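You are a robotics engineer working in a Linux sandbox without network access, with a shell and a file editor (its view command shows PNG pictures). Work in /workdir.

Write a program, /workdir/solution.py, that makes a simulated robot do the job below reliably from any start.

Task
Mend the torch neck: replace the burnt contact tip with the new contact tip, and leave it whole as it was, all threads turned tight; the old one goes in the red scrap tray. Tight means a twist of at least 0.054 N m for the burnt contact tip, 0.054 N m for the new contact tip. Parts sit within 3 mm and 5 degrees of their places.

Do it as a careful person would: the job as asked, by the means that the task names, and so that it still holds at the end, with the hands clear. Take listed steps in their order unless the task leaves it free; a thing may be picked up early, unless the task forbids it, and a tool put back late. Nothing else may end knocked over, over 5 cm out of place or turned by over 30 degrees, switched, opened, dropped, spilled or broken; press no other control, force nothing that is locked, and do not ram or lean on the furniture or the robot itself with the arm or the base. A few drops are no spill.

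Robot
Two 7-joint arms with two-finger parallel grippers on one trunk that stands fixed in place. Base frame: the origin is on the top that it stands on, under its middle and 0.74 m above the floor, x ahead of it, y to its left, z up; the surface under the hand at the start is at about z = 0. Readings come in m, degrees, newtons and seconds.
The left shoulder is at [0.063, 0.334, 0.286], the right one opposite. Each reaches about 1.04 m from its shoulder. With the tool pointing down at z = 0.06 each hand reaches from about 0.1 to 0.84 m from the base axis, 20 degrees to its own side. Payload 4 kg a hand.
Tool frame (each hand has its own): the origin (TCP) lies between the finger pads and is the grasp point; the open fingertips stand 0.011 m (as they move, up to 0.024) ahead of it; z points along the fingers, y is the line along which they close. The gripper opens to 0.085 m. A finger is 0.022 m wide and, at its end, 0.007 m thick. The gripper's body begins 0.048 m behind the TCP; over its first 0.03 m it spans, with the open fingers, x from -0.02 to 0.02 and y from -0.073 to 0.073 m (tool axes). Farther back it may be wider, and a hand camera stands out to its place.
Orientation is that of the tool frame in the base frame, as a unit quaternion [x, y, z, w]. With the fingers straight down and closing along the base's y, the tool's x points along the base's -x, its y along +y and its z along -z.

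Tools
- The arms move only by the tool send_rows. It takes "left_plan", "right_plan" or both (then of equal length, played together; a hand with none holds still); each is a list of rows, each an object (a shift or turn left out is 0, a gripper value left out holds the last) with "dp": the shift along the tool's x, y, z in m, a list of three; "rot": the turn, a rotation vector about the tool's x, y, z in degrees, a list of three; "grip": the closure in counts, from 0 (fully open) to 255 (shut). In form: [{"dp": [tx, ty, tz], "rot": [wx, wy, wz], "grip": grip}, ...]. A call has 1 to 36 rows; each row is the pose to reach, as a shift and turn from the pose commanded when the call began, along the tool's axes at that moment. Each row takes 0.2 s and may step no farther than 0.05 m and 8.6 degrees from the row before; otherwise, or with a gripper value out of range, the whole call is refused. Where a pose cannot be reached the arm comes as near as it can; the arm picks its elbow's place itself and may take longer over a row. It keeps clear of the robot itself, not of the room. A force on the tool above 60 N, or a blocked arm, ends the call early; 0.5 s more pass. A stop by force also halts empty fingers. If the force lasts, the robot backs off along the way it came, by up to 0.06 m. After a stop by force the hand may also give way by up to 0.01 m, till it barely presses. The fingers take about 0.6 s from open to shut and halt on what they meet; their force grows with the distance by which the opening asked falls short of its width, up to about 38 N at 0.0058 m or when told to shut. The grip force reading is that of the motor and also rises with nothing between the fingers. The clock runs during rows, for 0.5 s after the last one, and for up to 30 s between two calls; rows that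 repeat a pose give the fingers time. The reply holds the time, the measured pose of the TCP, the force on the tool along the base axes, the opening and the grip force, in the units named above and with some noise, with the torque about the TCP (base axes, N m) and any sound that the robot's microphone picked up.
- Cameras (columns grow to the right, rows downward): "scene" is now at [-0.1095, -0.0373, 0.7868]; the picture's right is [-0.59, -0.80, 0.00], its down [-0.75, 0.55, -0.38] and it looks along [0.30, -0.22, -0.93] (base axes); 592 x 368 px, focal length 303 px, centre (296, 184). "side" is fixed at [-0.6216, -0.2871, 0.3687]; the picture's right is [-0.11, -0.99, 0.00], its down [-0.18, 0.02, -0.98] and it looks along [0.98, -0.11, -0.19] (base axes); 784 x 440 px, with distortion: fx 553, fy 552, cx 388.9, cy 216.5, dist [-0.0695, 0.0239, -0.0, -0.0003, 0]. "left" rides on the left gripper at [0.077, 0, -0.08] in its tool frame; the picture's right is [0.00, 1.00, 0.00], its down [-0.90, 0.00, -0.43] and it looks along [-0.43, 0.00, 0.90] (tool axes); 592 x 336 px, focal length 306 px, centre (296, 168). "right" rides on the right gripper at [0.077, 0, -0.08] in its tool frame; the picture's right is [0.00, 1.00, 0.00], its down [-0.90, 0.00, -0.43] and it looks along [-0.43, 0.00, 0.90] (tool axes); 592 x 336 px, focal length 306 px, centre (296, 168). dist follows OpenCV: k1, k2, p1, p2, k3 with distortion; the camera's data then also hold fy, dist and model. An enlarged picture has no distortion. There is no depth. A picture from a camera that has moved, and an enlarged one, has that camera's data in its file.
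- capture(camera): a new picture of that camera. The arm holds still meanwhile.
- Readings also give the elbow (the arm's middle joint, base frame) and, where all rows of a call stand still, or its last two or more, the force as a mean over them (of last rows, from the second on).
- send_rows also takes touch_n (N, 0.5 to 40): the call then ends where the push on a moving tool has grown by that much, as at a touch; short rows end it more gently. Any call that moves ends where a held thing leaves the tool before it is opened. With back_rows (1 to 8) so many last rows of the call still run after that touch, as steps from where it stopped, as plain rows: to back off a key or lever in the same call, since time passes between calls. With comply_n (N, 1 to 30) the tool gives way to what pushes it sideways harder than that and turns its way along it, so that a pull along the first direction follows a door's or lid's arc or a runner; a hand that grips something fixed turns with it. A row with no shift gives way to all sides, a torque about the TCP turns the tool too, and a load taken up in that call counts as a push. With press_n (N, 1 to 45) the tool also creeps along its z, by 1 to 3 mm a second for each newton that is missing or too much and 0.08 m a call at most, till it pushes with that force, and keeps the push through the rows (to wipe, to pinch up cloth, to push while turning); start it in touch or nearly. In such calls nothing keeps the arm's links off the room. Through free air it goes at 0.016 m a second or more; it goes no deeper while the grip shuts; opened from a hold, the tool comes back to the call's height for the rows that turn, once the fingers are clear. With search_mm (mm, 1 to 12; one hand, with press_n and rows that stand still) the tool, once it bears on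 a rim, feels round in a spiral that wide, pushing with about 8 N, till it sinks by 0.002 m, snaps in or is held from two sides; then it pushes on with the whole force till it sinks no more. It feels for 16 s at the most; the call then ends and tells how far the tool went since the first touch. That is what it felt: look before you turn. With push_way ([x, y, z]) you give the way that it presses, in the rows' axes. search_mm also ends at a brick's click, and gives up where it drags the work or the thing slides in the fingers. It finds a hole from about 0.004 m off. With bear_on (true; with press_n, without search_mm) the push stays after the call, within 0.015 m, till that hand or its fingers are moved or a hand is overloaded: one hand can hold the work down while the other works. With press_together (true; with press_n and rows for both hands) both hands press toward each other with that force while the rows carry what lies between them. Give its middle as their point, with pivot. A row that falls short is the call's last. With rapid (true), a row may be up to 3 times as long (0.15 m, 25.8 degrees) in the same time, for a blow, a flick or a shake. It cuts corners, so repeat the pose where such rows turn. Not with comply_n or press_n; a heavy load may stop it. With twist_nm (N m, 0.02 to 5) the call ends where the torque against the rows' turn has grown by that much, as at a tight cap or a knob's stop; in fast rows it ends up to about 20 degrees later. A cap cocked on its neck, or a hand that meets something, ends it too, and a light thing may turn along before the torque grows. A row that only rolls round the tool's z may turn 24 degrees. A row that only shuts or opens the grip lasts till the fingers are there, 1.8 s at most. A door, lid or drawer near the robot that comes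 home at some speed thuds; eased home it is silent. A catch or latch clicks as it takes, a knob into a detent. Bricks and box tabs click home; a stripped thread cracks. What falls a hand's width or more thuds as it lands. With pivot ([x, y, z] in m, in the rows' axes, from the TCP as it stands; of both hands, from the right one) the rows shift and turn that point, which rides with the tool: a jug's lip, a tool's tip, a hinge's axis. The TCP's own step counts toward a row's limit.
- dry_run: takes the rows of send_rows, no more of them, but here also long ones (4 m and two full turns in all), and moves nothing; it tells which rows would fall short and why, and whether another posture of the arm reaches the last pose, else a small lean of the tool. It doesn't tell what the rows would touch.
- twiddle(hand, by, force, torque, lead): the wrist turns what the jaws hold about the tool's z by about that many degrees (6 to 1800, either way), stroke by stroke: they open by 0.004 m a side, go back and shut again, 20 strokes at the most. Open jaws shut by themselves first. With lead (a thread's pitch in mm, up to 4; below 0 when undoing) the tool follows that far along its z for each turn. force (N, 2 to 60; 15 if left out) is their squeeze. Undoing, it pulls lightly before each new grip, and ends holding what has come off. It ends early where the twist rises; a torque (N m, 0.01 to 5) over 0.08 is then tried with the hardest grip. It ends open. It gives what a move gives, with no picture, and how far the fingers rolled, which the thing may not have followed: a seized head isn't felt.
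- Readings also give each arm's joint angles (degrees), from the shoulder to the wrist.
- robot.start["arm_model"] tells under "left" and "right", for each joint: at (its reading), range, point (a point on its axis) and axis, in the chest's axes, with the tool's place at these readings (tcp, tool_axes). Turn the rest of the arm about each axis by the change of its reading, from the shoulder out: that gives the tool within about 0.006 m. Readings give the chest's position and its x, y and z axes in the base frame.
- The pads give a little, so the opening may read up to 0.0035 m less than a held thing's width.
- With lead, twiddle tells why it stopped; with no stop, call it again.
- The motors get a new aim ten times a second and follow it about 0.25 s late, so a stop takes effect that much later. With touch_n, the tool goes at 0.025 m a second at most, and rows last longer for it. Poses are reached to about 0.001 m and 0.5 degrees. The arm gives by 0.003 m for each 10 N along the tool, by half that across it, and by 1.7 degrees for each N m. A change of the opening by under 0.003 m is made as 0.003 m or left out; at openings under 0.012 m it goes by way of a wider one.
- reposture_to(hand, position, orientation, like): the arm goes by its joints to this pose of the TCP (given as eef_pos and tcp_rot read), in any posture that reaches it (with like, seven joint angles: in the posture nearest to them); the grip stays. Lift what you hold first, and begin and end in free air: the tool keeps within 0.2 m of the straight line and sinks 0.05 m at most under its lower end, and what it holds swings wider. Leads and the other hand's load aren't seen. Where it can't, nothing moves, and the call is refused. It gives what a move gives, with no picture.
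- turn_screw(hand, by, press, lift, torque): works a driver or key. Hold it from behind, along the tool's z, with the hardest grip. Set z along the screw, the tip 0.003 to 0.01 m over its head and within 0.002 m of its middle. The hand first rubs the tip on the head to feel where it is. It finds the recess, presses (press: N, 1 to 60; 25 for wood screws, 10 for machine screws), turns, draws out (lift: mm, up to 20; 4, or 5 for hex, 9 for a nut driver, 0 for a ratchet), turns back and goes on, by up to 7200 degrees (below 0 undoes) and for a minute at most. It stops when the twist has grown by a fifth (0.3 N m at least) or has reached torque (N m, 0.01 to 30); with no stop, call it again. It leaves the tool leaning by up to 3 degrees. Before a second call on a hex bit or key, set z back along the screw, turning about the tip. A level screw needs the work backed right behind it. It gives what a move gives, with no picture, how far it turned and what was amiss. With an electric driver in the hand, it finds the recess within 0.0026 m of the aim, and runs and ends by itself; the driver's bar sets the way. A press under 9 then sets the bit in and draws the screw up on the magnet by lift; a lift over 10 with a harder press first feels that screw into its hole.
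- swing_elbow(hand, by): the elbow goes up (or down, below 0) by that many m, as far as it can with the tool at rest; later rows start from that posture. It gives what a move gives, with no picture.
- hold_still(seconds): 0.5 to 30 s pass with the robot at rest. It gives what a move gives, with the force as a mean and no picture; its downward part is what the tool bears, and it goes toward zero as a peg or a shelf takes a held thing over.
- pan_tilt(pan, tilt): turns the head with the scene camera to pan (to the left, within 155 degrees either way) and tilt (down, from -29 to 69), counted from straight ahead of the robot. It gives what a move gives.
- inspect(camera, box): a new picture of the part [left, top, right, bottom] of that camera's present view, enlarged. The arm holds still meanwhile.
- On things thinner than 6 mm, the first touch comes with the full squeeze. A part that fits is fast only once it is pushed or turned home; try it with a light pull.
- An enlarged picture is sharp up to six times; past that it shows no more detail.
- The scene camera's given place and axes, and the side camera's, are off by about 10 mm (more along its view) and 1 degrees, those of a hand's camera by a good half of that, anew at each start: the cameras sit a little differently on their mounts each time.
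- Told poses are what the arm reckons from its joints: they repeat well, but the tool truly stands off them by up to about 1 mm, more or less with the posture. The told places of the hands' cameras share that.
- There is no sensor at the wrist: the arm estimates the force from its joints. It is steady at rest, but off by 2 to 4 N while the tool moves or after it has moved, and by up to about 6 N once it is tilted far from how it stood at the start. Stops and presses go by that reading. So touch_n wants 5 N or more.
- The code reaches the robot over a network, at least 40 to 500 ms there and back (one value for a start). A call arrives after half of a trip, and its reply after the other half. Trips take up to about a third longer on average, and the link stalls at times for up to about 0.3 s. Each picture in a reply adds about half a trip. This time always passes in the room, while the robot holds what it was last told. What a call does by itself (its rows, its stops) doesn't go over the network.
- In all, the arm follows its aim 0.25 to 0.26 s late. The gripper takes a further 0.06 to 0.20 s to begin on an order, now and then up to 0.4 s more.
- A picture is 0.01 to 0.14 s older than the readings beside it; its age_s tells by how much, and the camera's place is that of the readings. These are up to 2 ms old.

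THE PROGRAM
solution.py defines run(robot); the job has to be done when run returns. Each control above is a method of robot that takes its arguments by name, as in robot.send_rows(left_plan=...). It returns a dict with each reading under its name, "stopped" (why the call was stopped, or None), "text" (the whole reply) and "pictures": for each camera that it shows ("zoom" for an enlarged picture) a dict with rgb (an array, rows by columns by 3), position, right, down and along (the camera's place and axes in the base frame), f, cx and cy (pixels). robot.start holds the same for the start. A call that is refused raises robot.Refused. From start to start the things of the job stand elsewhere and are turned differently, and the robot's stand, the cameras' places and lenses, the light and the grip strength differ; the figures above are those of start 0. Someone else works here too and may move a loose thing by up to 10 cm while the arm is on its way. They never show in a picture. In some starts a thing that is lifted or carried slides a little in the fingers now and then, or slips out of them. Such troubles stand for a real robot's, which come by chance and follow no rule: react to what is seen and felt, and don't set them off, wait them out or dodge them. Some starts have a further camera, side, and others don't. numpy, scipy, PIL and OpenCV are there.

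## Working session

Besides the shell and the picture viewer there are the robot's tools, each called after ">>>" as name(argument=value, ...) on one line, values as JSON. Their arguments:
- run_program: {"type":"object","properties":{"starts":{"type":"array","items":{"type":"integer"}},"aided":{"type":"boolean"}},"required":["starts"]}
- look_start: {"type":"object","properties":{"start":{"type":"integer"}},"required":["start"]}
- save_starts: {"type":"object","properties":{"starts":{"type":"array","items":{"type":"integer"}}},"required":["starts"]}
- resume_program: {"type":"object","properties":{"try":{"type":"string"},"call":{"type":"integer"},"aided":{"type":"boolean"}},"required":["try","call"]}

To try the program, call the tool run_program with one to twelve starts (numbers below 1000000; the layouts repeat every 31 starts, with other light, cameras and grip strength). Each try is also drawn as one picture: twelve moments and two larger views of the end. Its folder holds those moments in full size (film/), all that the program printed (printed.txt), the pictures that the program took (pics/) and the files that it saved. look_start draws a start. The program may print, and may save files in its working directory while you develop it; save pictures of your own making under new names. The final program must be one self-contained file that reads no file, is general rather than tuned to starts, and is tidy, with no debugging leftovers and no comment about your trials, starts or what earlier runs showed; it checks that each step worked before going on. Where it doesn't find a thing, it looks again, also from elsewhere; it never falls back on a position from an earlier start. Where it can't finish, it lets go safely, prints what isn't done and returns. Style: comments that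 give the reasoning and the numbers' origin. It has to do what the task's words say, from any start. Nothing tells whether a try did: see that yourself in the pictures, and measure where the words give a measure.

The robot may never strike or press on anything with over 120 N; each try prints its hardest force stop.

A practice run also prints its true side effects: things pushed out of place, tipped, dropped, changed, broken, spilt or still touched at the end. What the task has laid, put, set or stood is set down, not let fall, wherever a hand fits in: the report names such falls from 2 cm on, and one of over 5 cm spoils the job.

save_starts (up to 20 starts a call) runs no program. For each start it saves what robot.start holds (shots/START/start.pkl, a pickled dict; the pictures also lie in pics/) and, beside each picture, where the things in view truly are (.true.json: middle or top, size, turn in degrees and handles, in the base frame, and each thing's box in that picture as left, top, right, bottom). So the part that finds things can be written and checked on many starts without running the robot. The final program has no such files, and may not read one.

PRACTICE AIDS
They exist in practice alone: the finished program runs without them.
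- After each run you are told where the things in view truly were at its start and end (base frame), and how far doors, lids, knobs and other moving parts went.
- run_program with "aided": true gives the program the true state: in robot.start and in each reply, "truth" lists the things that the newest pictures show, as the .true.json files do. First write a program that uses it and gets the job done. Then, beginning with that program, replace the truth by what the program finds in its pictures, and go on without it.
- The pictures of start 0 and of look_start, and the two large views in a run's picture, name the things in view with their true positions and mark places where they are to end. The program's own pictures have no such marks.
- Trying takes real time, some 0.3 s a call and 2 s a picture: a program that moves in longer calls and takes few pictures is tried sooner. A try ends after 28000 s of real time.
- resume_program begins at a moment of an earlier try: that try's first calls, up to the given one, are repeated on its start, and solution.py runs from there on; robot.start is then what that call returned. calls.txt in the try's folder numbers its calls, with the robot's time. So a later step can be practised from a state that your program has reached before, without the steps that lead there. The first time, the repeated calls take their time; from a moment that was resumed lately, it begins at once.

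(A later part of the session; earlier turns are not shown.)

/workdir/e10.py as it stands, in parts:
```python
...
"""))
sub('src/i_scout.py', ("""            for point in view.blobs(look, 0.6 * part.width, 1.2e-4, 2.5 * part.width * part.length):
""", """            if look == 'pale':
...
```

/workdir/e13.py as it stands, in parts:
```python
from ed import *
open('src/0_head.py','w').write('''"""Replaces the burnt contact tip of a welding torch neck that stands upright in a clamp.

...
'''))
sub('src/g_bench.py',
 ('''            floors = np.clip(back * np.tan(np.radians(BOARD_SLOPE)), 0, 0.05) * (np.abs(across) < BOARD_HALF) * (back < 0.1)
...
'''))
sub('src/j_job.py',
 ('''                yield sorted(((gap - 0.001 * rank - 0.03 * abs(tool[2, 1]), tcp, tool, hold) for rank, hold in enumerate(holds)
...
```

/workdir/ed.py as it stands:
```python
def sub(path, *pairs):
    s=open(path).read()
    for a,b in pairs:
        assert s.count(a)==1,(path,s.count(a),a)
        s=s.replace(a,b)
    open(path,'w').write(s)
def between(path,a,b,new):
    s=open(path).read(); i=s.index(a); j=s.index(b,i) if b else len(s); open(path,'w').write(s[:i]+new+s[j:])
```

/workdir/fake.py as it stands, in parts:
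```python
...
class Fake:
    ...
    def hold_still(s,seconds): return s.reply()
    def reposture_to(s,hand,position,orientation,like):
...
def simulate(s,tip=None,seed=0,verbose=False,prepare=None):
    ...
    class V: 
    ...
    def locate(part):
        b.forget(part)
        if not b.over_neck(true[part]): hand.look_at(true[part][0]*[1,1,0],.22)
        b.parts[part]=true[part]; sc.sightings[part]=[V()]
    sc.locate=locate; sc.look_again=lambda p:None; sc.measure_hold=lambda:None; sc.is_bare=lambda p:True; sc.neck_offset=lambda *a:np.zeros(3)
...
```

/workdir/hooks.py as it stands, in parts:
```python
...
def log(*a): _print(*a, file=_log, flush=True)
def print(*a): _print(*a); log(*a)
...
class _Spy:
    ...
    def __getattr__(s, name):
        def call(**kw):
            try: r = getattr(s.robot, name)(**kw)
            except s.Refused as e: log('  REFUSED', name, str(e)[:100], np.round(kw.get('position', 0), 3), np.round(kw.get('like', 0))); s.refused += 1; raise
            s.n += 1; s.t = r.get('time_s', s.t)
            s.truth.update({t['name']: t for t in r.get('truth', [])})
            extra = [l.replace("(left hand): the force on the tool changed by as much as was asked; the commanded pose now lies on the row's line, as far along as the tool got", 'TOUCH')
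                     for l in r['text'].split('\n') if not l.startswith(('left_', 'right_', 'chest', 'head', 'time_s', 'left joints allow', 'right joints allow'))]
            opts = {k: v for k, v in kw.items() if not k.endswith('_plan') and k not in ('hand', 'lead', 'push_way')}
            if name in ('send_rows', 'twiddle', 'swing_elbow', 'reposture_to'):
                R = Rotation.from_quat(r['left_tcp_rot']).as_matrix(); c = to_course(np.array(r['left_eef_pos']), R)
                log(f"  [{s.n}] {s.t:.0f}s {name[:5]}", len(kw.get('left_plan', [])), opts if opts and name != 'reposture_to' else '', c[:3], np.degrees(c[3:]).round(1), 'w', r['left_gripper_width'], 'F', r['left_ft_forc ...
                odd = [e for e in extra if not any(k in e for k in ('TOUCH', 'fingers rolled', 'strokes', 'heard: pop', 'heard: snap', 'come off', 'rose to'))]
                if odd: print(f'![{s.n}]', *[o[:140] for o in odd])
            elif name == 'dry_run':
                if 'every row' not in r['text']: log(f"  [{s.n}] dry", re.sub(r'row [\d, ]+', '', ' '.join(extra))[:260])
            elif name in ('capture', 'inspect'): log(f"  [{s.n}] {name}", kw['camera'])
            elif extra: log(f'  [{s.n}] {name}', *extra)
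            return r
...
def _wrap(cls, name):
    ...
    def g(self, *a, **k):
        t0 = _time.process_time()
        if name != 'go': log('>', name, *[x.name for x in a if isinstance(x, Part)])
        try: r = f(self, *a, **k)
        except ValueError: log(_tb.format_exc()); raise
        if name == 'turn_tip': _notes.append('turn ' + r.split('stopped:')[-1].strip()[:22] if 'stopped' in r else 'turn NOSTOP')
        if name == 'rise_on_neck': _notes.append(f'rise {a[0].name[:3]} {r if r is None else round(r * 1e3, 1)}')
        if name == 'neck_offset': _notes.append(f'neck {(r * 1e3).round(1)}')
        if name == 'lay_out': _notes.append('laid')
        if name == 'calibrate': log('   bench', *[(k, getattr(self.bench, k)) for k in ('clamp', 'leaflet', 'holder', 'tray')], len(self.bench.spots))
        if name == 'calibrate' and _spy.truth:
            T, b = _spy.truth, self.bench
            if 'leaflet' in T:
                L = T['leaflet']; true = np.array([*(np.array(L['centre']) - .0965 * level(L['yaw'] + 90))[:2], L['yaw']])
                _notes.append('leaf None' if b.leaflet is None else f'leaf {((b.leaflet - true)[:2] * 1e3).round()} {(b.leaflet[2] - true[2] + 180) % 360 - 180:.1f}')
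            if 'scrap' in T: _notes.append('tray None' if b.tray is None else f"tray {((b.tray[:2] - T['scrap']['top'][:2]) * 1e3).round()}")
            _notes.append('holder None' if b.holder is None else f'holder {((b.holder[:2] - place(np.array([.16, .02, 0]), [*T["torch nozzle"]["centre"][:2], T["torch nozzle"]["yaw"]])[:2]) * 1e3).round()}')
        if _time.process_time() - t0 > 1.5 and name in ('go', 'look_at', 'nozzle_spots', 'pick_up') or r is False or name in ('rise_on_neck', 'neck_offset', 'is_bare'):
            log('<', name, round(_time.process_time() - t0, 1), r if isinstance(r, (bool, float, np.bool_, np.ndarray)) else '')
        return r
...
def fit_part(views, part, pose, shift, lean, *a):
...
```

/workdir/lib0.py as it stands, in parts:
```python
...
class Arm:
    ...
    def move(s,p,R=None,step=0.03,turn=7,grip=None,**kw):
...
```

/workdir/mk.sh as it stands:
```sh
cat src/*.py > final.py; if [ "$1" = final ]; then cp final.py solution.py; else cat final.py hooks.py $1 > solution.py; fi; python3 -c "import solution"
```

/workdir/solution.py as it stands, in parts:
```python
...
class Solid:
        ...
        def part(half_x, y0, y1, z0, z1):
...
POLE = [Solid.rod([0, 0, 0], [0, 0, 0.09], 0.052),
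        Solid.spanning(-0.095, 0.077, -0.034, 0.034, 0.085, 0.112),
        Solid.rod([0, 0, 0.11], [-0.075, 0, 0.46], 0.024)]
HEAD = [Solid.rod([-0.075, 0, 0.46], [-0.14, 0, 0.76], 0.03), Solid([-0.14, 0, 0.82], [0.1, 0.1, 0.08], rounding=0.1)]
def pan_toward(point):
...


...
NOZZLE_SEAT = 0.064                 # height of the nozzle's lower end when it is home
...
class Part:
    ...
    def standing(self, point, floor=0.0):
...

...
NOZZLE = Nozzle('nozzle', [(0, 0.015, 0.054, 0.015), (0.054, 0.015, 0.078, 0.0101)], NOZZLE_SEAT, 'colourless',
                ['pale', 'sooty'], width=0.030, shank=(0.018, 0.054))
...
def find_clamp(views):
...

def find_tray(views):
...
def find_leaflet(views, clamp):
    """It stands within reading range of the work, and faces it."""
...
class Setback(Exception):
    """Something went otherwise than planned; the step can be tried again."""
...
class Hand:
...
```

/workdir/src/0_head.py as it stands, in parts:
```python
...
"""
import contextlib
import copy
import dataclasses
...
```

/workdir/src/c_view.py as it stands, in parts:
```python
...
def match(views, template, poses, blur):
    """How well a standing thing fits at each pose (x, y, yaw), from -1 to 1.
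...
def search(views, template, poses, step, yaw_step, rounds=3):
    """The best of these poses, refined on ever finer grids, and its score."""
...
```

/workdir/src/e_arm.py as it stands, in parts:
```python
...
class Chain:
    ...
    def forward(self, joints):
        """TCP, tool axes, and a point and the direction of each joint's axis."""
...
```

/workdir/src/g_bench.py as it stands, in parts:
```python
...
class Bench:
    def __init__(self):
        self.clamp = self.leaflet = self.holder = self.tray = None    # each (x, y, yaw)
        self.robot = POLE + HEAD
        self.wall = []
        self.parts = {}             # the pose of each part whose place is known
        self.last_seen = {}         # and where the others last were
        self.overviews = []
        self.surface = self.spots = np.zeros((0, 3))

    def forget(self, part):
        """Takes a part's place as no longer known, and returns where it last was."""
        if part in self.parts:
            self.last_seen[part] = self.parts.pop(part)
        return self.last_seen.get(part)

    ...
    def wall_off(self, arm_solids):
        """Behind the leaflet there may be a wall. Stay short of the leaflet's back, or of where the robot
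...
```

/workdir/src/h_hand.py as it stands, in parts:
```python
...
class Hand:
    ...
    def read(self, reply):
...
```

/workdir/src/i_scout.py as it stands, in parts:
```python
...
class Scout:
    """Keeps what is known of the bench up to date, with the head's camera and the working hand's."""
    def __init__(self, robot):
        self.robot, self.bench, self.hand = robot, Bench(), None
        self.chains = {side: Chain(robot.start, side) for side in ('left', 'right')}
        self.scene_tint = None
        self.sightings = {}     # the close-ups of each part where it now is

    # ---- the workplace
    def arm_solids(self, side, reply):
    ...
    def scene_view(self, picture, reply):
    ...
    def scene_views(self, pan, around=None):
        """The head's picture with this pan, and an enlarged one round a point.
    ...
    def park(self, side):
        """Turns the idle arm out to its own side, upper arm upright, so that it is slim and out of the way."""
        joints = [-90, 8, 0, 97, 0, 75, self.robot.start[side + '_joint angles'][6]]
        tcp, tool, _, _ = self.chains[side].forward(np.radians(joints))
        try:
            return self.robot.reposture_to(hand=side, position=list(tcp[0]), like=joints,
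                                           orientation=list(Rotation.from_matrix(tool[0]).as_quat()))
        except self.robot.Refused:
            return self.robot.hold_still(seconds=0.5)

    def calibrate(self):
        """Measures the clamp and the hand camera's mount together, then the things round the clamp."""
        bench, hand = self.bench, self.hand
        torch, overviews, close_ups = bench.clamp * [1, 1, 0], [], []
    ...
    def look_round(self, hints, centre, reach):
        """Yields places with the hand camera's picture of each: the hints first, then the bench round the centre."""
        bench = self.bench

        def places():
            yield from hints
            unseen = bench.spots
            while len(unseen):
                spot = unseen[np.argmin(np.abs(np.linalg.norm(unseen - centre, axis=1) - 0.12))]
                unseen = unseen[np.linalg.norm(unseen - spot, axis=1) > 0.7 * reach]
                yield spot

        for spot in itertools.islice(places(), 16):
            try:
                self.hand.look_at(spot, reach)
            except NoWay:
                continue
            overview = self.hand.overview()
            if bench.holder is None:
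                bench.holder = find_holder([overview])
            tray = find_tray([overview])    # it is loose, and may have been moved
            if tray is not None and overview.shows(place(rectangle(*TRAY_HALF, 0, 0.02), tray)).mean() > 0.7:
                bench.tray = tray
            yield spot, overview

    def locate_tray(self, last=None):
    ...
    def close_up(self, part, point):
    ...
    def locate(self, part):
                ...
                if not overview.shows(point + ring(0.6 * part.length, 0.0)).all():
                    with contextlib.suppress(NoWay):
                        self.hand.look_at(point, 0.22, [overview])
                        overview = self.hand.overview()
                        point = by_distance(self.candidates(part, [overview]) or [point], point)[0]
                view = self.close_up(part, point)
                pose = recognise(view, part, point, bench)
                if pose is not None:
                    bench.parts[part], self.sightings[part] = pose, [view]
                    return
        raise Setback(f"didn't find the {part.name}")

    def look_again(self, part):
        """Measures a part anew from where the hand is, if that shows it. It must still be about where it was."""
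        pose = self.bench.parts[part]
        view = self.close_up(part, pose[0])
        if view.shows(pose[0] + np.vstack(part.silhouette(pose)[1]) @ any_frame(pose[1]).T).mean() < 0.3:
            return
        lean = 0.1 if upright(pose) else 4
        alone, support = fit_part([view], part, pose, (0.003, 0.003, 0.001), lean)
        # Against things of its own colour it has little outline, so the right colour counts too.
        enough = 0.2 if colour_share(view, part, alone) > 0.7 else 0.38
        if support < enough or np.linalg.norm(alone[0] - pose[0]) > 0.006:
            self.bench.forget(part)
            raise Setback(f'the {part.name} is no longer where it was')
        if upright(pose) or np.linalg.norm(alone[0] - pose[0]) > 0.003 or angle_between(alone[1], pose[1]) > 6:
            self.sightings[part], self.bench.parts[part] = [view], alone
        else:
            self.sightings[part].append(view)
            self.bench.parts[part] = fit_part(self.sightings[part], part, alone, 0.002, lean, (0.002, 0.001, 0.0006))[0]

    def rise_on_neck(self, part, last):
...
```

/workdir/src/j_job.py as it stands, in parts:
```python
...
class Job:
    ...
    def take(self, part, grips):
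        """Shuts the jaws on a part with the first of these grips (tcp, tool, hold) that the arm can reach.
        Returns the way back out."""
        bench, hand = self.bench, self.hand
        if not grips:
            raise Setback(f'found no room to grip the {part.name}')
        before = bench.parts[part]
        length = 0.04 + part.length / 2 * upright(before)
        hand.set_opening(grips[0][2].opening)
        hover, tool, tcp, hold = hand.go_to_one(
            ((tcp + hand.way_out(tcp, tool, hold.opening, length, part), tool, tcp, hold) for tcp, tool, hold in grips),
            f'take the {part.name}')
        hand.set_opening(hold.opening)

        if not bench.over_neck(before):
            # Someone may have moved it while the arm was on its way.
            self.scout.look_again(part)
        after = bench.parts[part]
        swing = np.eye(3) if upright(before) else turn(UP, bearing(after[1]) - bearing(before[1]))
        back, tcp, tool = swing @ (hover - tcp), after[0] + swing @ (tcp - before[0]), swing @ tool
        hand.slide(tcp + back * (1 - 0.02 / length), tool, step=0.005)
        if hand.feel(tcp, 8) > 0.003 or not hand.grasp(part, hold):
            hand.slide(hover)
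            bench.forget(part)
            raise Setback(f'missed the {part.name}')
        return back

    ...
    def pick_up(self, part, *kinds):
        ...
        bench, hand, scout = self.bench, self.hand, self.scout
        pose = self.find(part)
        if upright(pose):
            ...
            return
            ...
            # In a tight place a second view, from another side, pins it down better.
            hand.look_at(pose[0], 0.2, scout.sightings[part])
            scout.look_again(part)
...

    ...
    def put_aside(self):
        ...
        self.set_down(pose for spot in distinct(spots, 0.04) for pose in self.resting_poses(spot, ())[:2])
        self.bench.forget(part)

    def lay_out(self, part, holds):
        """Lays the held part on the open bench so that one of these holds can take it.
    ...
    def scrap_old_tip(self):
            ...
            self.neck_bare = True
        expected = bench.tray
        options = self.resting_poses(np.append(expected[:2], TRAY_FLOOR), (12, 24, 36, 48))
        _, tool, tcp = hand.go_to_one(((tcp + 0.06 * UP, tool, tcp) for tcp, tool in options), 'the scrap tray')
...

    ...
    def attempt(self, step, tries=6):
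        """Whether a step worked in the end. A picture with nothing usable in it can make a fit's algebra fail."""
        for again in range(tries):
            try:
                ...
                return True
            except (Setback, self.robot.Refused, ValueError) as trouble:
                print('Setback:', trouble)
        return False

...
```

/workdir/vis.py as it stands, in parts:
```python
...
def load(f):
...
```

```bash
cd /workdir; cat > e14.py <<'E'
from ed import *
sub('src/0_head.py', ('import contextlib\n', 'import collections\nimport contextlib\n'))
sub('src/g_bench.py',
 ('''        self.last_seen = {}         # and where the others last were
''','''        self.last_seen = {}         # and where the others last were
        self.sightings = collections.defaultdict(list)      # the close-ups of each part where it now is
'''),
 ('''            self.last_seen[part] = self.parts.pop(part)
''','''            self.last_seen[part], self.sightings[part] = self.parts.pop(part), []
'''))
sub('src/i_scout.py',
 ('''        self.sightings = {}     # the close-ups of each part where it now is
''',''),
 ('''bench.parts[part], self.sightings[part] = pose, [view]''','''bench.parts[part], bench.sightings[part] = pose, [view]'''),
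 ('''        pose = self.bench.parts[part]
        view = self.close_up(part, pose[0])
''','''        bench = self.bench
        pose = bench.parts[part]
        view = self.close_up(part, pose[0])
'''),
 ('''            self.bench.forget(part)
            raise Setback(f'the {part.name} is no longer where it was')
''','''            bench.forget(part)
            raise Setback(f'the {part.name} is no longer where it was')
'''),
 ('''            self.sightings[part], self.bench.parts[part] = [view], alone
        else:
            self.sightings[part].append(view)
            self.bench.parts[part] = fit_part(self.sightings[part], part, alone, 0.002, lean, (0.002, 0.001, 0.0006))[0]
''','''            bench.sightings[part], bench.parts[part] = [view], alone
        else:
            bench.sightings[part].append(view)
            bench.parts[part] = fit_part(bench.sightings[part], part, alone, 0.002, lean, (0.002, 0.001, 0.0006))[0]
'''))
sub('src/j_job.py',
 ('scout.sightings[part]','bench.sightings[part]'),
 ('''        expected = bench.tray
''','''        if bench.tray is None:
            scout.locate_tray()
        expected = bench.tray
'''),
 ('''        """Whether a step worked in the end. A picture with nothing usable in it can make a fit's algebra fail."""
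''','''        """Whether a step worked in the end. Any fault counts as a setback, be it a refused call or a fit whose
        algebra fails on a useless picture, so that the robot is never left in the middle of a move."""
'''),
 ('''            except (Setback, self.robot.Refused, ValueError) as trouble:
''','''            except Exception as trouble:
'''))
sub('hooks.py', ("        except ValueError: log(_tb.format_exc()); raise\n", "        except Setback: raise\n        except Exception: print('FAULT', _tb.format_exc()[-500:]); raise\n"))
sub('fake.py', ('sc.sightings[part]=[V()]','b.sightings[part]=[V()]'))
E
python3 e14.py; grep -n "sightings" src/*.py x*.py | cut -c1-150; cat x2.py; cat x4.py
cat > x6.py <<'E'

# dev: make the right arm do the job
import inspect as _i, textwrap as _tw
def _survey(self):
    bench, start = self.bench, self.robot.start
    clamp = find_clamp([self.scene_view(start['pictures']['scene'], start)])
    for pan in (0, -50, 50, -100, 100):
        if clamp is None:
            clamp = find_clamp(self.scene_views(pan))
    side, idle = 'right', 'left'
    self.hand = Hand(self.robot, side, bench)
    bench.robot = POLE + HEAD + self.arm_solids(idle, self.park(idle))
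    pan = pan_toward(clamp)
    ahead = self.scene_views(pan, clamp * [1, 1, 0])
    closer = find_clamp(ahead)
    bench.clamp = clamp if closer is None else closer
    views = self.scene_views(pan + 70) + self.scene_views(pan - 70) + ahead
    bench.leaflet, bench.tray = find_leaflet(views[:3], bench.clamp), find_tray(views)
    bench.wall_off(self.arm_solids(side, start))
    bench.parts[NOZZLE] = NOZZLE.standing(bench.clamp, NOZZLE_SEAT)
    bench.overviews = views
Scout.survey = _survey
E
sh mk.sh x6.py; sed -i "s/r\['left_/r['right_/g; s/kw.get('left_plan'/kw.get('right_plan'/" solution.py; python3 -c "import solution"
python3 - <<'E'
import json,glob
for s in range(31):
    for f in glob.glob(f'shots/{s}/pics/*.true.json'):
        T=json.load(open(f)); T=T if isinstance(T,list) else T.get('things',T)
        n=[t for t in T if t['name']=='torch nozzle']
        if n: print(s,n[0]['centre'][:2],end='; '); break
E
```

```text
src/g_bench.py:12:        self.sightings = collections.defaultdict(list)      # the close-ups of each part where it now is
src/g_bench.py:19:            self.last_seen[part], self.sightings[part] = self.parts.pop(part), []
src/i_scout.py:186:                    bench.parts[part], bench.sightings[part] = pose, [view]
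src/i_scout.py:205:            bench.sightings[part], bench.parts[part] = [view], alone
src/i_scout.py:207:            bench.sightings[part].append(view)
src/i_scout.py:208:            bench.parts[part] = fit_part(bench.sightings[part], part, alone, 0.002, lean, (0.002, 0.001, 0.0006))[0]
src/j_job.py:74:            hand.look_at(pose[0], 0.2, bench.sightings[part])

# ---- dev only: let things fall at random moments
_swing = Hand.swing; _plan = {}
def swing(self, joints, tcp, tool):
    if not _plan:
        rng = _plan['rng'] = np.random.default_rng(int(abs(sum(self.robot.start['pictures']['scene']['position'])) * 1e7))
        _plan.update({NOZZLE: int(rng.choice([0, 1, 2, 3, 4, 5])), OLD_TIP: int(rng.choice([0, 0, 1, 2, 9])), NEW_TIP: int(rng.choice([0, 1, 2, 3, 4, 5]))})
    if self.part:
        _plan[self.part] -= 1
        if _plan[self.part] == -1:
            share = _plan['rng'].uniform(0.1, 0.9); q = self.joints + share * (joints - self.joints); p, R, _, _ = self.chain.forward(q)
            _swing(self, q, p[0], R[0]); where = self.part_pose()[0]; print('DROP', self.part.name, where.round(3))
            self.robot.send_rows(left_plan=[{'grip': int(255 * (1 - (self.width + .008) / .085))}]); self.moved(self.robot.send_rows(left_plan=[{'grip': 255}]))
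    return _swing(self, joints, tcp, tool)
Hand.swing = swing

# ---- dev only: let the nozzle fall just over the neck, once on the way off and once on the way back
_done = set()
def _drop(job, key):
    hand = job.hand
    if hand.part is NOZZLE and key not in _done:
        _done.add(key); print('DROP', key, hand.part_pose()[0].round(3))
        job.robot.send_rows(left_plan=[{'grip': int(255 * (1 - (hand.width + .008) / .085))}]); hand.moved(job.robot.send_rows(left_plan=[{'grip': 255}]))
_sd, _ua = Job.set_down, Job.upright_at
def sd(self, options): _drop(self, 'off'); return _sd(self, options)
def ua(self, middle): _drop(self, 'back'); return _ua(self, middle)
Job.set_down, Job.upright_at = sd, ua
0 [0.025, -0.18]; 1 [0.11, -0.155]; 2 [0.025, -0.18]; 3 [0.025, -0.18]; 4 [0.11, -0.155]; 5 [0.025, -0.18]; 6 [0.11, -0.155]; 7 [0.025, -0.18]; 8 [0.025, -0.18]; 9 [0.025, -0.18]; 10 [0.16, -0.105]; 11 [0.11, -0.155]; 12 [0.11, -0.155]; 13 [0.025, -0.18]; 14 [0.025, -0.18]; 15 [0.025, -0.18]; 16 [0.025, -0.18]; 17 [0.025, -0.18]; 18 [0.11, -0.155]; 19 [0.025, -0.18]; 20 [0.025, -0.18]; 21 [0.025, -0.18]; 22 [0.11, -0.205]; 23 [0.025, -0.18]; 24 [0.11, -0.055]; 25 [0.11, -0.155]; 26 [0.11, -0.155]; 27 [0.11, -0.105]; 28 [0.11, -0.205]; 29 [0.025, -0.18]; 30 [0.11, -0.155]; 
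```

>>> run_program(starts=[55,41], aided=true)

```text
start 55: the program ran to its end; ended at 681 s after 263 calls; force stops 0; side effects: none; picture: runs/050_start55/film.png
truly, at the start (base frame, m): new contact tip middle [0.097, -0.1, 0.018], turned -157.0 degrees; torch nozzle middle [0.11, -0.055, 0.103], turned 90.0 degrees; scrap top [0.194, 0.092, 0.004], turned 85.0 degrees; red scrap tray middle [0.194, 0.092, 0.013], turned 85.0 degrees
truly, at the end (base frame, m): new contact tip middle [0.11, -0.055, 0.119], turned 40.0 degrees; torch nozzle middle [0.11, -0.055, 0.103], turned 86.0 degrees; burnt contact tip middle [0.213, 0.083, 0.012], turned 52.0 degrees; scrap top [0.194, 0.092, 0.004], turned 85.0 degrees; red scrap tray middle [0.194, 0.092, 0.013], turned 85.0 degrees; leaflet middle [-0.218, 0.035, 0.133], turned 84.0 degrees
![43] stopped in row 17 (right hand): the force on the tool changed by as much as was asked; the commanded pose now lies on the row's line, as far
![80] stopped in row 16 (right hand): the force on the tool changed by as much as was asked; the commanded pose now lies on the row's line, as far
Setback: found no way to grip the new contact tip
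Setback: found no way to grip the new contact tip
Setback: found no way to grip the new contact tip
![161] stopped in row 12 (right hand): the force on the tool changed by as much as was asked; the commanded pose now lies on the row's line, as far
![198] stopped in row 6 (right hand): the force on the tool changed by as much as was asked; the commanded pose now lies on the row's line, as far 
![200] the right tool went since the first touch: [0.0006, 0.0002, -0.0024] stopped in row 2 (right hand): it sank and bears again, or is held from two sides; the commanded pose is now the measured one
![252] stopped in row 34 (right hand): the force on the tool changed by as much as was asked; the commanded pose now lies on the row's line, as far
![254] stopped in row 7 (right hand): the force on the tool changed by as much as was asked; the commanded pose now lies on the row's line, as far 
![256] stopped in row 20 (right hand): the force on the tool changed by as much as was asked; the commanded pose now lies on the row's line, as far
The torch neck is mended.
END 680.9 s 263 calls 0 refused; cpu 29 | leaf [6. 5.] -0.5 tray [-0.  4.] holder [2. 1.] turn it has come off its th laid neck [-0.  -1.2  0. ] rise new 4.3 turn the twist at the wrist rise new -0.8 rise noz -0.2

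start 41: the program ran to its end; ended at 1638 s after 922 calls; force stops 0; side effects: tn nozzle on the floor; picture: runs/050_start41/film.png
truly, at the start (base frame, m): new contact tip middle [0.198, 0.055, 0.008], turned 43.0 degrees; torch nozzle middle [0.16, -0.105, 0.103], turned 90.0 degrees; scrap top [0.158, 0.216, 0.004], turned 85.0 degrees; red scrap tray middle [0.158, 0.216, 0.013], turned 85.0 degrees
truly, at the end (base frame, m): gas diffuser middle [0.16, -0.105, 0.091], turned 90.0 degrees; new contact tip middle [0.16, -0.105, 0.119], turned 50.0 degrees; torch nozzle middle [0.562, -0.107, -0.725], turned 86.0 degrees; burnt contact tip middle [0.174, 0.206, 0.012], turned 36.0 degrees; scrap top [0.158, 0.216, 0.004], turned 85.0 degrees; leaflet middle [-0.184, 0.137, 0.133], turned 96.0 degrees; red scrap tray middle [0.158, 0.216, 0.013], turned 85.0 degrees
s so far: 1
![678] stops so far: 1
![683] stops so far: 1
![684] stops so far: 1
![685] stops so far: 1
![688] stops so far: 1
![689] stops so far: 1
![690] stops so far: 1
![693] stops so far: 1
![698] stops so far: 1
![699] stops so far: 1
![700] stops so far: 1
![703] stops so far: 1
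![704] stops so far: 1
![705] stops so far: 1
![710] stops so far: 1
![715] stops so far: 1
![716] stops so far: 1
![717] stops so far: 1
![720] stops so far: 1
![721] stops so far: 1
![722] stops so far: 1
![725] stops so far: 1
![726] stops so far: 1
![727] stops so far: 1
![730] stops so far: 1
![731] stops so far: 1
![732] stops so far: 1
![737] stops so far: 1
![742] the left forearm leant on something, up to 5 N stops so far: 1
![745] stops so far: 1
![748] stops so far: 1
![749] stops so far: 1
![750] stops so far: 1
Setback: didn't find the nozzle
![756] stops so far: 1
![759] stops so far: 1
![767] stops so far: 1
![770] stops so far: 1
![775] stops so far: 1
![780] stops so far: 1
![785] stops so far: 1
![790] stops so far: 1
![795] stops so far: 1
![796] stops so far: 1
![797] stops so far: 1
![802] stops so far: 1
![805] stops so far: 1
![810] stops so far: 1
![813] stops so far: 1
![816] stops so far: 1
![817] stops so far: 1
![818] stops so far: 1
![821] stops so far: 1
![822] stops so far: 1
![823] stops so far: 1
![830] stops so far: 1
![835] stops so far: 1
![840] stops so far: 1
![841] stops so far: 1
![842] stops so far: 1
![845] stops so far: 1
![846] stops so far: 1
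![847] stops so far: 1
![850] stops so far: 1
![855] stops so far: 1
![860] stops so far: 1
![861] stops so far: 1
![862] stops so far: 1
![865] stops so far: 1
![866] stops so far: 1
![867] stops so far: 1
![872] stops so far: 1
![873] stops so far: 1
![874] stops so far: 1
![875] stops so far: 1
![876] stops so far: 1
![877] stops so far: 1
![878] stops so far: 1
![879] stops so far: 1
![884] stops so far: 1
![885] stops so far: 1
![886] stops so far: 1
![889] stops so far: 1
![894] stops so far: 1
![897] stops so far: 1
![898] stops so far: 1
![899] stops so far: 1
![904] stops so far: 1
![909] stops so far: 1
![912] stops so far: 1
![915] stops so far: 1
![916] stops so far: 1
![917] stops so far: 1
Setback: didn't find the nozzle
![922] stops so far: 1
Not done: put the nozzle back on
END 1638.4 s 922 calls 0 refused; cpu 122 | leaf [13.  3.] 0.9 tray [ 0. -3.] holder [-2. -2.] turn it has come off its th laid neck [-0.1  0.  -0. ] rise new 4.9 turn the twist at the wrist rise new -0.1
```

```bash
cd /workdir; grep -n "Setback\|stopped (\|heard\|leant\|FAULT\|^> take_off\|^> refit\|^> fit_new\|^> scrap" runs/050_start41/log.txt | grep -v '^[0-9]*:!' | cut -c1-330 | head -30
```

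```text
2:  [1] 4s repos 0  [ 0.3447 -0.1506  0.4071] [  0.    0.1 180. ] w 0.0851 F [0.7, -1.3, 1.0] q [  8   4 -27  84   2  92 146] the left forearm leant on something, up to 36 N stops so far: 1 stopped (left hand): the arm was blocked; the commanded pose is now the measured one
5:  [2] pan_tilt the left forearm leant on something, up to 12 N stops so far: 1
9:  [5] pan_tilt the left forearm leant on something, up to 8 N stops so far: 1
12:  [7] pan_tilt the left forearm leant on something, up to 9 N stops so far: 1
15:  [9] 18s repos 0  [ 0.1326 -0.1366  0.2901] [  0.3   0.2 100. ] w 0.0851 F [0.8, -0.7, 0.3] q [ 68 -13   0 121   0  72  32] the left forearm leant on something, up to 10 N stops so far: 1
17:  [11] hold_still the left forearm leant on something, up to 8 N stops so far: 1
19:  [13] hold_still the left forearm leant on something, up to 8 N stops so far: 1
21:  [15] 26s repos 0  [ 0.1326 -0.1359  0.2098] [ -0.1   0.  165.1] w 0.0851 F [0.6, -1.2, 1.6] q [ 72  -6   2 132   0  54  95] the left forearm leant on something, up to 9 N stops so far: 1
23:  [16] hold_still the left forearm leant on something, up to 8 N stops so far: 1
25:  [18] hold_still the left forearm leant on something, up to 8 N stops so far: 1
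27:  [20] 32s repos 0  [ 0.1322 -0.1363  0.2897] [  -0.2    0.1 -129.9] w 0.0851 F [0.7, -0.9, -0.5] q [ 69 -12   0 120   0  72 161] the left forearm leant on something, up to 8 N stops so far: 1
29:  [21] hold_still the left forearm leant on something, up to 8 N stops so far: 1
31:  [23] hold_still the left forearm leant on something, up to 8 N stops so far: 1
38:  [25] 42s repos 0  [0.1958 0.0049 0.1268] [17.8  0.3 90.1] w 0.0851 F [1.7, -0.8, 1.8] q [ 60  16   0 133 -30  18  58] the left forearm leant on something, up to 9 N stops so far: 1
40:  [26] hold_still the left forearm leant on something, up to 8 N stops so far: 1
42:  [28] hold_still the left forearm leant on something, up to 8 N stops so far: 1
51:> take_off_nozzle
56:  [30] 51s send_ 1  [0.1957 0.0049 0.1269] [17.8  0.3 90.2] w 0.0444 F [1.8, -0.8, 2.0] q [ 60  16   0 133 -30  18  58] the left forearm leant on something, up to 8 N stops so far: 1
58:  [31] 53s repos 0  [0.2015 0.0386 0.1975] [23.5 -0.3 99.1] w 0.0444 F [0.4, 0.2, 2.0] q [ 53   8  -8 127 -23  26  58] the left forearm leant on something, up to 9 N stops so far: 1
60:  [32] 55s repos 0  [ 0.1372 -0.0759  0.1969] [  4.1   5.4 116.4] w 0.0444 F [0.6, -1.4, 0.7] q [ 39   3 -27 127  -7  49  55] the left forearm leant on something, up to 9 N stops so far: 1
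62:  [33] 56s repos 0  [ 0.1591 -0.1057  0.1867] [ -0.1   0.3 119.9] w 0.0444 F [1.0, -1.0, 1.5] q [ 39   3 -27 130   1  48  53] the left forearm leant on something, up to 8 N stops so far: 1
64:  [35] 58s send_ 4  [ 0.1596 -0.1056  0.1675] [ -0.3  -0.2 119.9] w 0.0444 F [1.1, -0.5, 2.1] q [ 41   5 -27 132   4  44  49] the left forearm leant on something, up to 8 N stops so far: 1
66:  [36] 64s send_ 30 {'touch_n': 8} [ 0.159  -0.1057  0.1085] [ -0.3  -0.2 119.9] w 0.0444 F [-0.2, -0.2, 1.2] q [ 44  16 -27 138  15  29  37] the left forearm leant on something, up to 8 N stops so far: 1
68:  [37] 65s send_ 1  [ 0.1597 -0.1052  0.1087] [ -0.1  -0.4 119.9] w 0.03 F [2.0, 0.9, 1.7] q [ 44  16 -27 138  15  29  37] the left forearm leant on something, up to 8 N stops so far: 1
70:  [38] 67s send_ 3  [ 0.1596 -0.1054  0.121 ] [ -0.1  -0.4 119.9] w 0.03 F [1.4, -0.6, -0.2] q [ 42  13 -28 137  12  32  40] the left forearm leant on something, up to 8 N heard: pop stops so far: 1
72:  [39] 68s send_ 5  [ 0.1595 -0.1062  0.2129] [  0.1  -0.5 120. ] w 0.03 F [1.7, -0.6, -1.6] q [ 35  -1 -31 127   0  54  55] the left forearm leant on something, up to 9 N stops so far: 1
75:  [40] 70s repos 0  [ 0.1742 -0.0894  0.2126] [  2.9   0.1 118.2] w 0.03 F [-0.1, -1.0, -1.7] q [ 33   1 -29 125  -1  52  56] the left forearm leant on something, up to 8 N stops so far: 1
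77:  [41] 72s repos 0  [ 0.2401 -0.0947  0.1949] [ -0.3   0.  124.2] w 0.03 F [-0.3, -1.9, 0.2] q [ 51   7  -1 122   0  51  71] the left forearm leant on something, up to 8 N stops so far: 1
79:  [42] 74s repos 0  [ 0.2388 -0.0962  0.0839] [ -0.1   0.  130.1] w 0.03 F [0.6, -1.9, 0.7] q [ 50  22  -3 132   3  26  75] the left forearm leant on something, up to 9 N stops so far: 1
82:  [44] hold_still the left forearm leant on something, up to 8 N stops so far: 1
```

View /workdir/runs/050_start41/film.png

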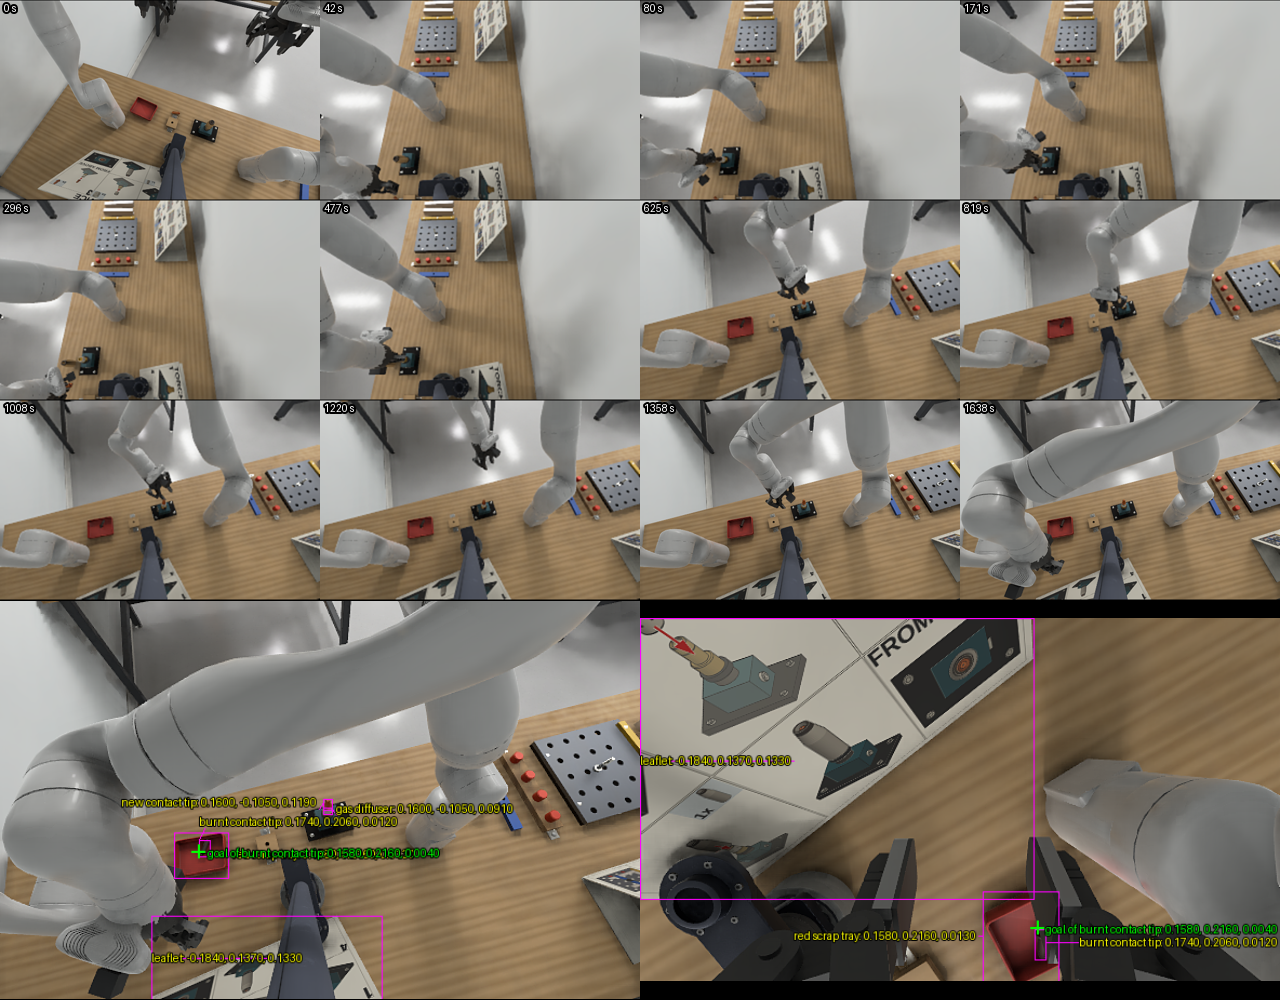

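```bash
cd /workdir; sed -E 's/the left forearm leant on something, up to [0-9]+ N//; s/stops so far: 1//' runs/050_start41/log.txt | grep -v '^!\|hold_still *$' > f0.txt; grep -n "Setback\|stopped (\|heard\|leant\|FAULT\|^> take_off\|^> refit\|^> fit_new\|^> scrap\|fit nozzle" f0.txt | cut -c1-260 | head -24
```

```text
2:  [1] 4s repos 0  [ 0.3447 -0.1506  0.4071] [  0.    0.1 180. ] w 0.0851 F [0.7, -1.3, 1.0] q [  8   4 -27  84   2  92 146]   stopped (left hand): the arm was blocked; the commanded pose is now the measured one
38:> take_off_nozzle
50:  [38] 67s send_ 3  [ 0.1596 -0.1054  0.121 ] [ -0.1  -0.4 119.9] w 0.03 F [1.4, -0.6, -0.2] q [ 42  13 -28 137  12  32  40]  heard: pop 
66:   fit nozzle 1 [ 0.2395 -0.0951  0.0396] tilt 0.0 to 136 sup 1.0 moved [-0.2 -0.   0.6] TRUE [0.24, -0.095, 0.039] 0
67:> scrap_old_tip
104:> fit_new_tip
241:> refit_nozzle
252:   fit nozzle 1 [ 0.2393 -0.0951  0.0397] tilt 0.0 to 138 sup 1.0 moved [-0.2  0.   0.2] TRUE [0.24, -0.095, 0.039] 0
257:  [190] 525s repos 0  [ 0.2441 -0.1128  0.1034] [ -0.6  -6.9 145.1] w 0.0 F [1.7, 0.3, 0.6] q [ 53  17  -4 136  17  25  74]  stopped (right hand): the held thing left the tool; the commanded pose is now the measured one
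258:  [191] hold_still heard: thud 
259:Setback: the nozzle slipped out of the fingers
262:> refit_nozzle
275:   fit nozzle 1 [0.1676 0.0275 0.0267] tilt 110.1 to 71 sup 0.01 moved [ 1.7 -0.9 -0. ] TRUE [0.562, -0.107, -0.725] 90
276:   fit nozzle 1 [0.1668 0.0268 0.0174] tilt 86.5 to 71 sup 0.01 moved [2.5 2.1 0. ] TRUE [0.562, -0.107, -0.725] 90
277:   fit nozzle 1 [0.1677 0.0276 0.0183] tilt 85.5 to 73 sup 0.01 moved [ 1.9 -0.8 -0. ] TRUE [0.562, -0.107, -0.725] 90
278:   fit nozzle 1 [0.1682 0.0283 0.0186] tilt 85.0 to 73 sup 0.01 moved [ 0.8 -3.8 -0. ] TRUE [0.562, -0.107, -0.725] 90
279:   fit nozzle 1 [0.1647 0.0255 0.0168] tilt 97.5 to -114 sup 0.0 moved [ 0.3  0.8 -0. ] TRUE [0.562, -0.107, -0.725] 90
280:   fit nozzle 1 [0.1661 0.0273 0.0172] tilt 99.0 to -113 sup 0.0 moved [ 0.3 -1.1 -0. ] TRUE [0.562, -0.107, -0.725] 90
281:   fit nozzle 1 [0.1661 0.0293 0.0172] tilt 99.0 to -113 sup 0.0 moved [-1.3 -2.8 -0. ] TRUE [0.562, -0.107, -0.725] 90
286:   fit nozzle 1 [0.0833 0.0326 0.0206] tilt 82.0 to 46 sup 0.0 moved [-0.5 -0.6 -0. ] TRUE [0.562, -0.107, -0.725] 90
287:   fit nozzle 1 [0.0816 0.0314 0.0174] tilt 86.5 to 46 sup 0.0 moved [0.6 1.1 0. ] TRUE [0.562, -0.107, -0.725] 90
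288:   fit nozzle 1 [0.0834 0.0329 0.0183] tilt 85.5 to 47 sup 0.01 moved [-0.4 -0.3 -0. ] TRUE [0.562, -0.107, -0.725] 90
289:   fit nozzle 1 [0.0847 0.0343 0.0206] tilt 82.0 to 46 sup 0.0 moved [-1.9 -1.8 -0. ] TRUE [0.562, -0.107, -0.725] 90
290:   fit nozzle 1 [0.0792 0.0286 0.0168] tilt 97.5 to -135 sup 0.0 moved [-1.8 -1.8 -0. ] TRUE [0.562, -0.107, -0.725] 90
```

```bash
cd /workdir; ls runs/049_start184/pics | head -12; cat mont.py
```

```text
000_left.json
000_left.png
000_right.json
000_right.png
000_scene.json
000_scene.png
000_side.json
000_side.png
004_scene.json
004_scene.png
005_zoom.json
005_zoom.png
import sys
from PIL import Image, ImageDraw
def mont(files,out,cols,scale=1.0,labels=None):
    ims=[Image.open(f).convert('RGB') if isinstance(f,str) else Image.fromarray(f) for f in files]
    w=int(max(i.width for i in ims)*scale); h=int(max(i.height for i in ims)*scale)
    rows=(len(ims)+cols-1)//cols
    M=Image.new('RGB',(w*cols,h*rows))
    for k,i in enumerate(ims):
        i=i.resize((int(i.width*scale),int(i.height*scale)),Image.LANCZOS)
        ImageDraw.Draw(i).text((3,3),labels[k] if labels else str(k),fill=(255,0,255))
        M.paste(i,((k%cols)*w,(k//cols)*h))
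    M.save(out)
if __name__=='__main__':
    mont(sys.argv[4:],sys.argv[1],int(sys.argv[2]),float(sys.argv[3]),[f[-28:] for f in sys.argv[4:]])
```

```bash
cd /workdir; python3 - <<'E'
import glob,re,os
rows=[]
for D in sorted(glob.glob('runs/0[2-5]*_start*')):
    p=D+'/log.txt'
    if not os.path.exists(p): continue
    L=open(p).read()
    if 'DROP' in L or 'END' not in L or 'take_off_nozzle' not in L: continue
    s=int(D.split('start')[1]); lines=L.split('\n')
    slips=[]
    for i,l in enumerate(lines):
        if 'slipped out' in l and l.startswith('Setback'):
            prev=[x for x in lines[max(0,i-6):i] if re.match(r'  \[\d+\] \d+s',x)]
            m=re.search(r'(\d+)s (\w+).*?\[ *(-?[\d.]+) +(-?[\d.]+) +(-?[\d.]+) *\]',prev[-1]) if prev else None
            slips.append((l.split('the ')[1][:6], m.groups() if m else None))
    rows.append((D[5:],s,slips,'mended' in L))
print(len(rows),'runs', len(set(r[1] for r in rows)),'starts')
for r in rows:
    if r[2] or not r[3]: print(r[0],'L',r[1]%31,r[2],r[3])
E
```

```text
61 runs 56 starts
025_start62 L 0 [] False
025_start63 L 1 [] False
025_start64 L 2 [] False
025_start65 L 3 [] False
028_start62 L 0 [('new co', ('364', 'repos', '0.1108', '-0.1534', '0.0537'))] True
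029_start72 L 10 [('nozzle', ('482', 'repos', '0.1033', '-0.1721', '0.1278'))] False
031_start106 L 13 [('new co', ('321', 'repos', '0.0703', '-0.1233', '0.0755'))] True
031_start111 L 18 [] False
042_start119 L 26 [] False
043_start136 L 12 [('new co', ('366', 'send_', '0.1985', '-0.0425', '0.0459'))] True
043_start149 L 25 [('new co', ('287', 'repos', '0.1724', '-0.1343', '0.0658'))] True
047_start170 L 15 [] False
048_start177 L 22 [('new co', ('386', 'send_', '0.1976', '-0.0931', '0.0461'))] True
049_start181 L 26 [('new co', ('314', 'send_', '0.2278', '-0.1061', '0.0449'))] True
049_start188 L 2 [('new co', ('372', 'send_', '0.1222', '-0.1913', '0.0397'))] True
049_start189 L 3 [('new co', ('312', 'repos', '0.0654', '-0.1368', '0.0748'))] True
050_start41 L 10 [('nozzle', ('525', 'repos', '0.2441', '-0.1128', '0.1034'))] False
```

```bash
cd /workdir; for D in runs/049_* runs/043_*; do s=${D##*start}; echo -n "L$((s%31)) "; grep -m1 "   bench" $D/log.txt | sed -E 's/.*clamp., array\(\[([^]]*)\].*leaflet.*/\1/' | tr -d ' \n'; grep -m1 "fit nozzle" $D/log.txt | sed -E 's/.*TRUE/ /'; done; python3 mont.py o.png 3 0.72 runs/049_start184/pics/0{04,07,09}_scene.png runs/049_start185/pics/0{04,07,09}_scene.png 2>&1 | tail -1; ls runs/049_start184/pics | grep scene.png
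```

```text
L24 0.1098,-0.0556,89.7537  [0.169, -0.184, 0.039] 0
L25 0.1105,-0.1544,90.1229  [0.19, -0.255, 0.039] 0
L26 0.1095,-0.1553,89.6774  [0.189, -0.235, 0.039] 0
L27 0.1103,-0.1049,90.3547  [0.011, -0.155, 0.039] 0
L28 0.1104,-0.2046,90.4469  [0.01, -0.155, 0.039] 0
L29 0.0256,-0.1796,135.7723  [0.075, -0.1, 0.039] 0
L30 0.11,-0.1552,89.6855  [0.16, -0.055, 0.039] 0
L0 0.0248,-0.1805,135.2105  [0.065, -0.081, 0.039] 0
L1 0.1102,-0.1551,90.1252  [0.14, -0.045, 0.039] 0
L2 0.0255,-0.1797,135.2314  [0.075, -0.08, 0.039] 0
L3 0.0249,-0.1798,134.5753  [0.105, -0.062, 0.039] 0
L4 0.1099,-0.1549,90.1789  [0.19, -0.255, 0.039] 0
L7 0.0249,-0.18,135.7061  [0.025, -0.18, 0.103] 0
L12 0.1109,-0.1557,90.3216  [0.11, -0.155, 0.103] 0
L14 0.0233,-0.1802,134.5598  [0.025, -0.18, 0.103] 0
L15 0.0243,-0.1798,135.1288  [0.025, -0.18, 0.103] 0
L18 0.1107,-0.1556,89.9054  [0.11, -0.155, 0.103] 0
L23 0.0251,-0.1802,135.2755  [0.025, -0.18, 0.103] 0
L25 0.1111,-0.1551,90.5761  [0.11, -0.155, 0.103] 0
L26 0.1104,-0.1545,90.243  [0.11, -0.155, 0.103] 0
L27 0.1102,-0.1051,89.8546  [0.11, -0.105, 0.103] 0
L28 0.11,-0.2039,89.371  [0.11, -0.205, 0.103] 0
L29 0.0249,-0.1801,134.7517  [0.025, -0.18, 0.103] 0
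L30 0.1101,-0.1552,90.3126  [0.11, -0.155, 0.103] 0
000_scene.png
004_scene.png
007_scene.png
009_scene.png
```

View /workdir/o.png

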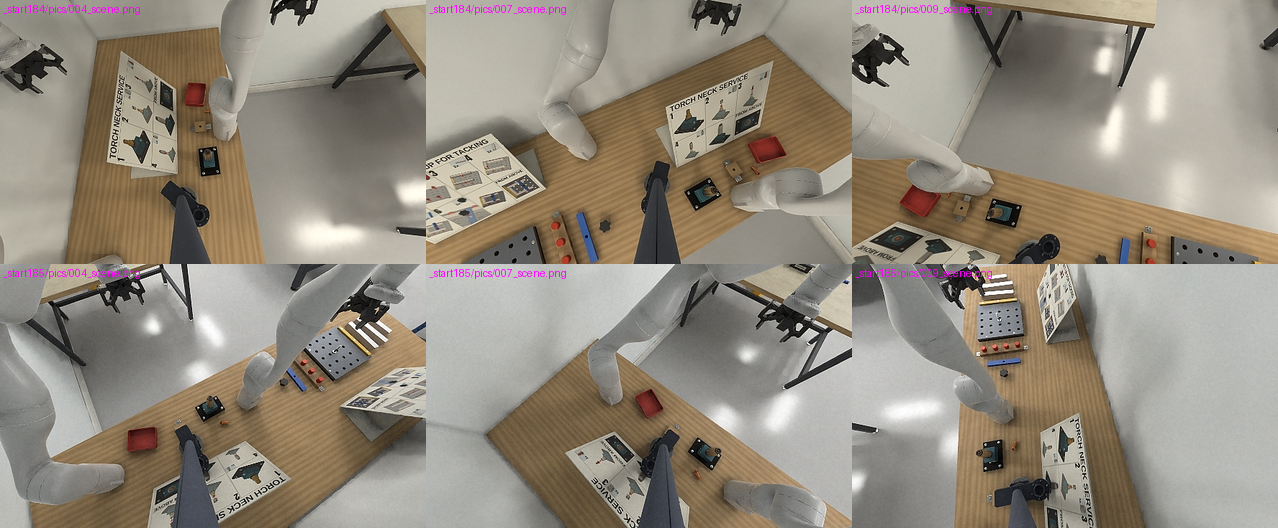

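```bash
cd /workdir; cat > e15.py <<'E'
from ed import *
sub('src/i_scout.py',
 ('''        """Turns the idle arm out to its own side, upper arm upright, so that it is slim and out of the way."""
        joints = [-90, 8, 0, 97, 0, 75, self.robot.start[side + '_joint angles'][6]]
        tcp, tool, _, _ = self.chains[side].forward(np.radians(joints))
        try:
            return self.robot.reposture_to(hand=side, position=list(tcp[0]), like=joints,
                                           orientation=list(Rotation.from_matrix(tool[0]).as_quat()))
        except self.robot.Refused:
            return self.robot.hold_still(seconds=0.5)
''','''        """Turns the idle arm out to its own side, upper arm upright, so that it is slim and out of the way.
        Should it meet something, it goes back to where it was."""
        before = list(self.robot.start[side + '_joint angles'])
        for joints in ([-90, 8, 0, 97, 0, 75, before[6]], before):
            tcp, tool, _, _ = self.chains[side].forward(np.radians(joints))
            with contextlib.suppress(self.robot.Refused):
                reply = self.robot.reposture_to(hand=side, position=list(tcp[0]), like=joints,
                                                orientation=list(Rotation.from_matrix(tool[0]).as_quat()))
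                if not reply['stopped']:
                    return reply
        return self.robot.hold_still(seconds=0.5)
'''))
E
python3 e15.py; sh mk.sh x2.py
```

```text
(no output)
```

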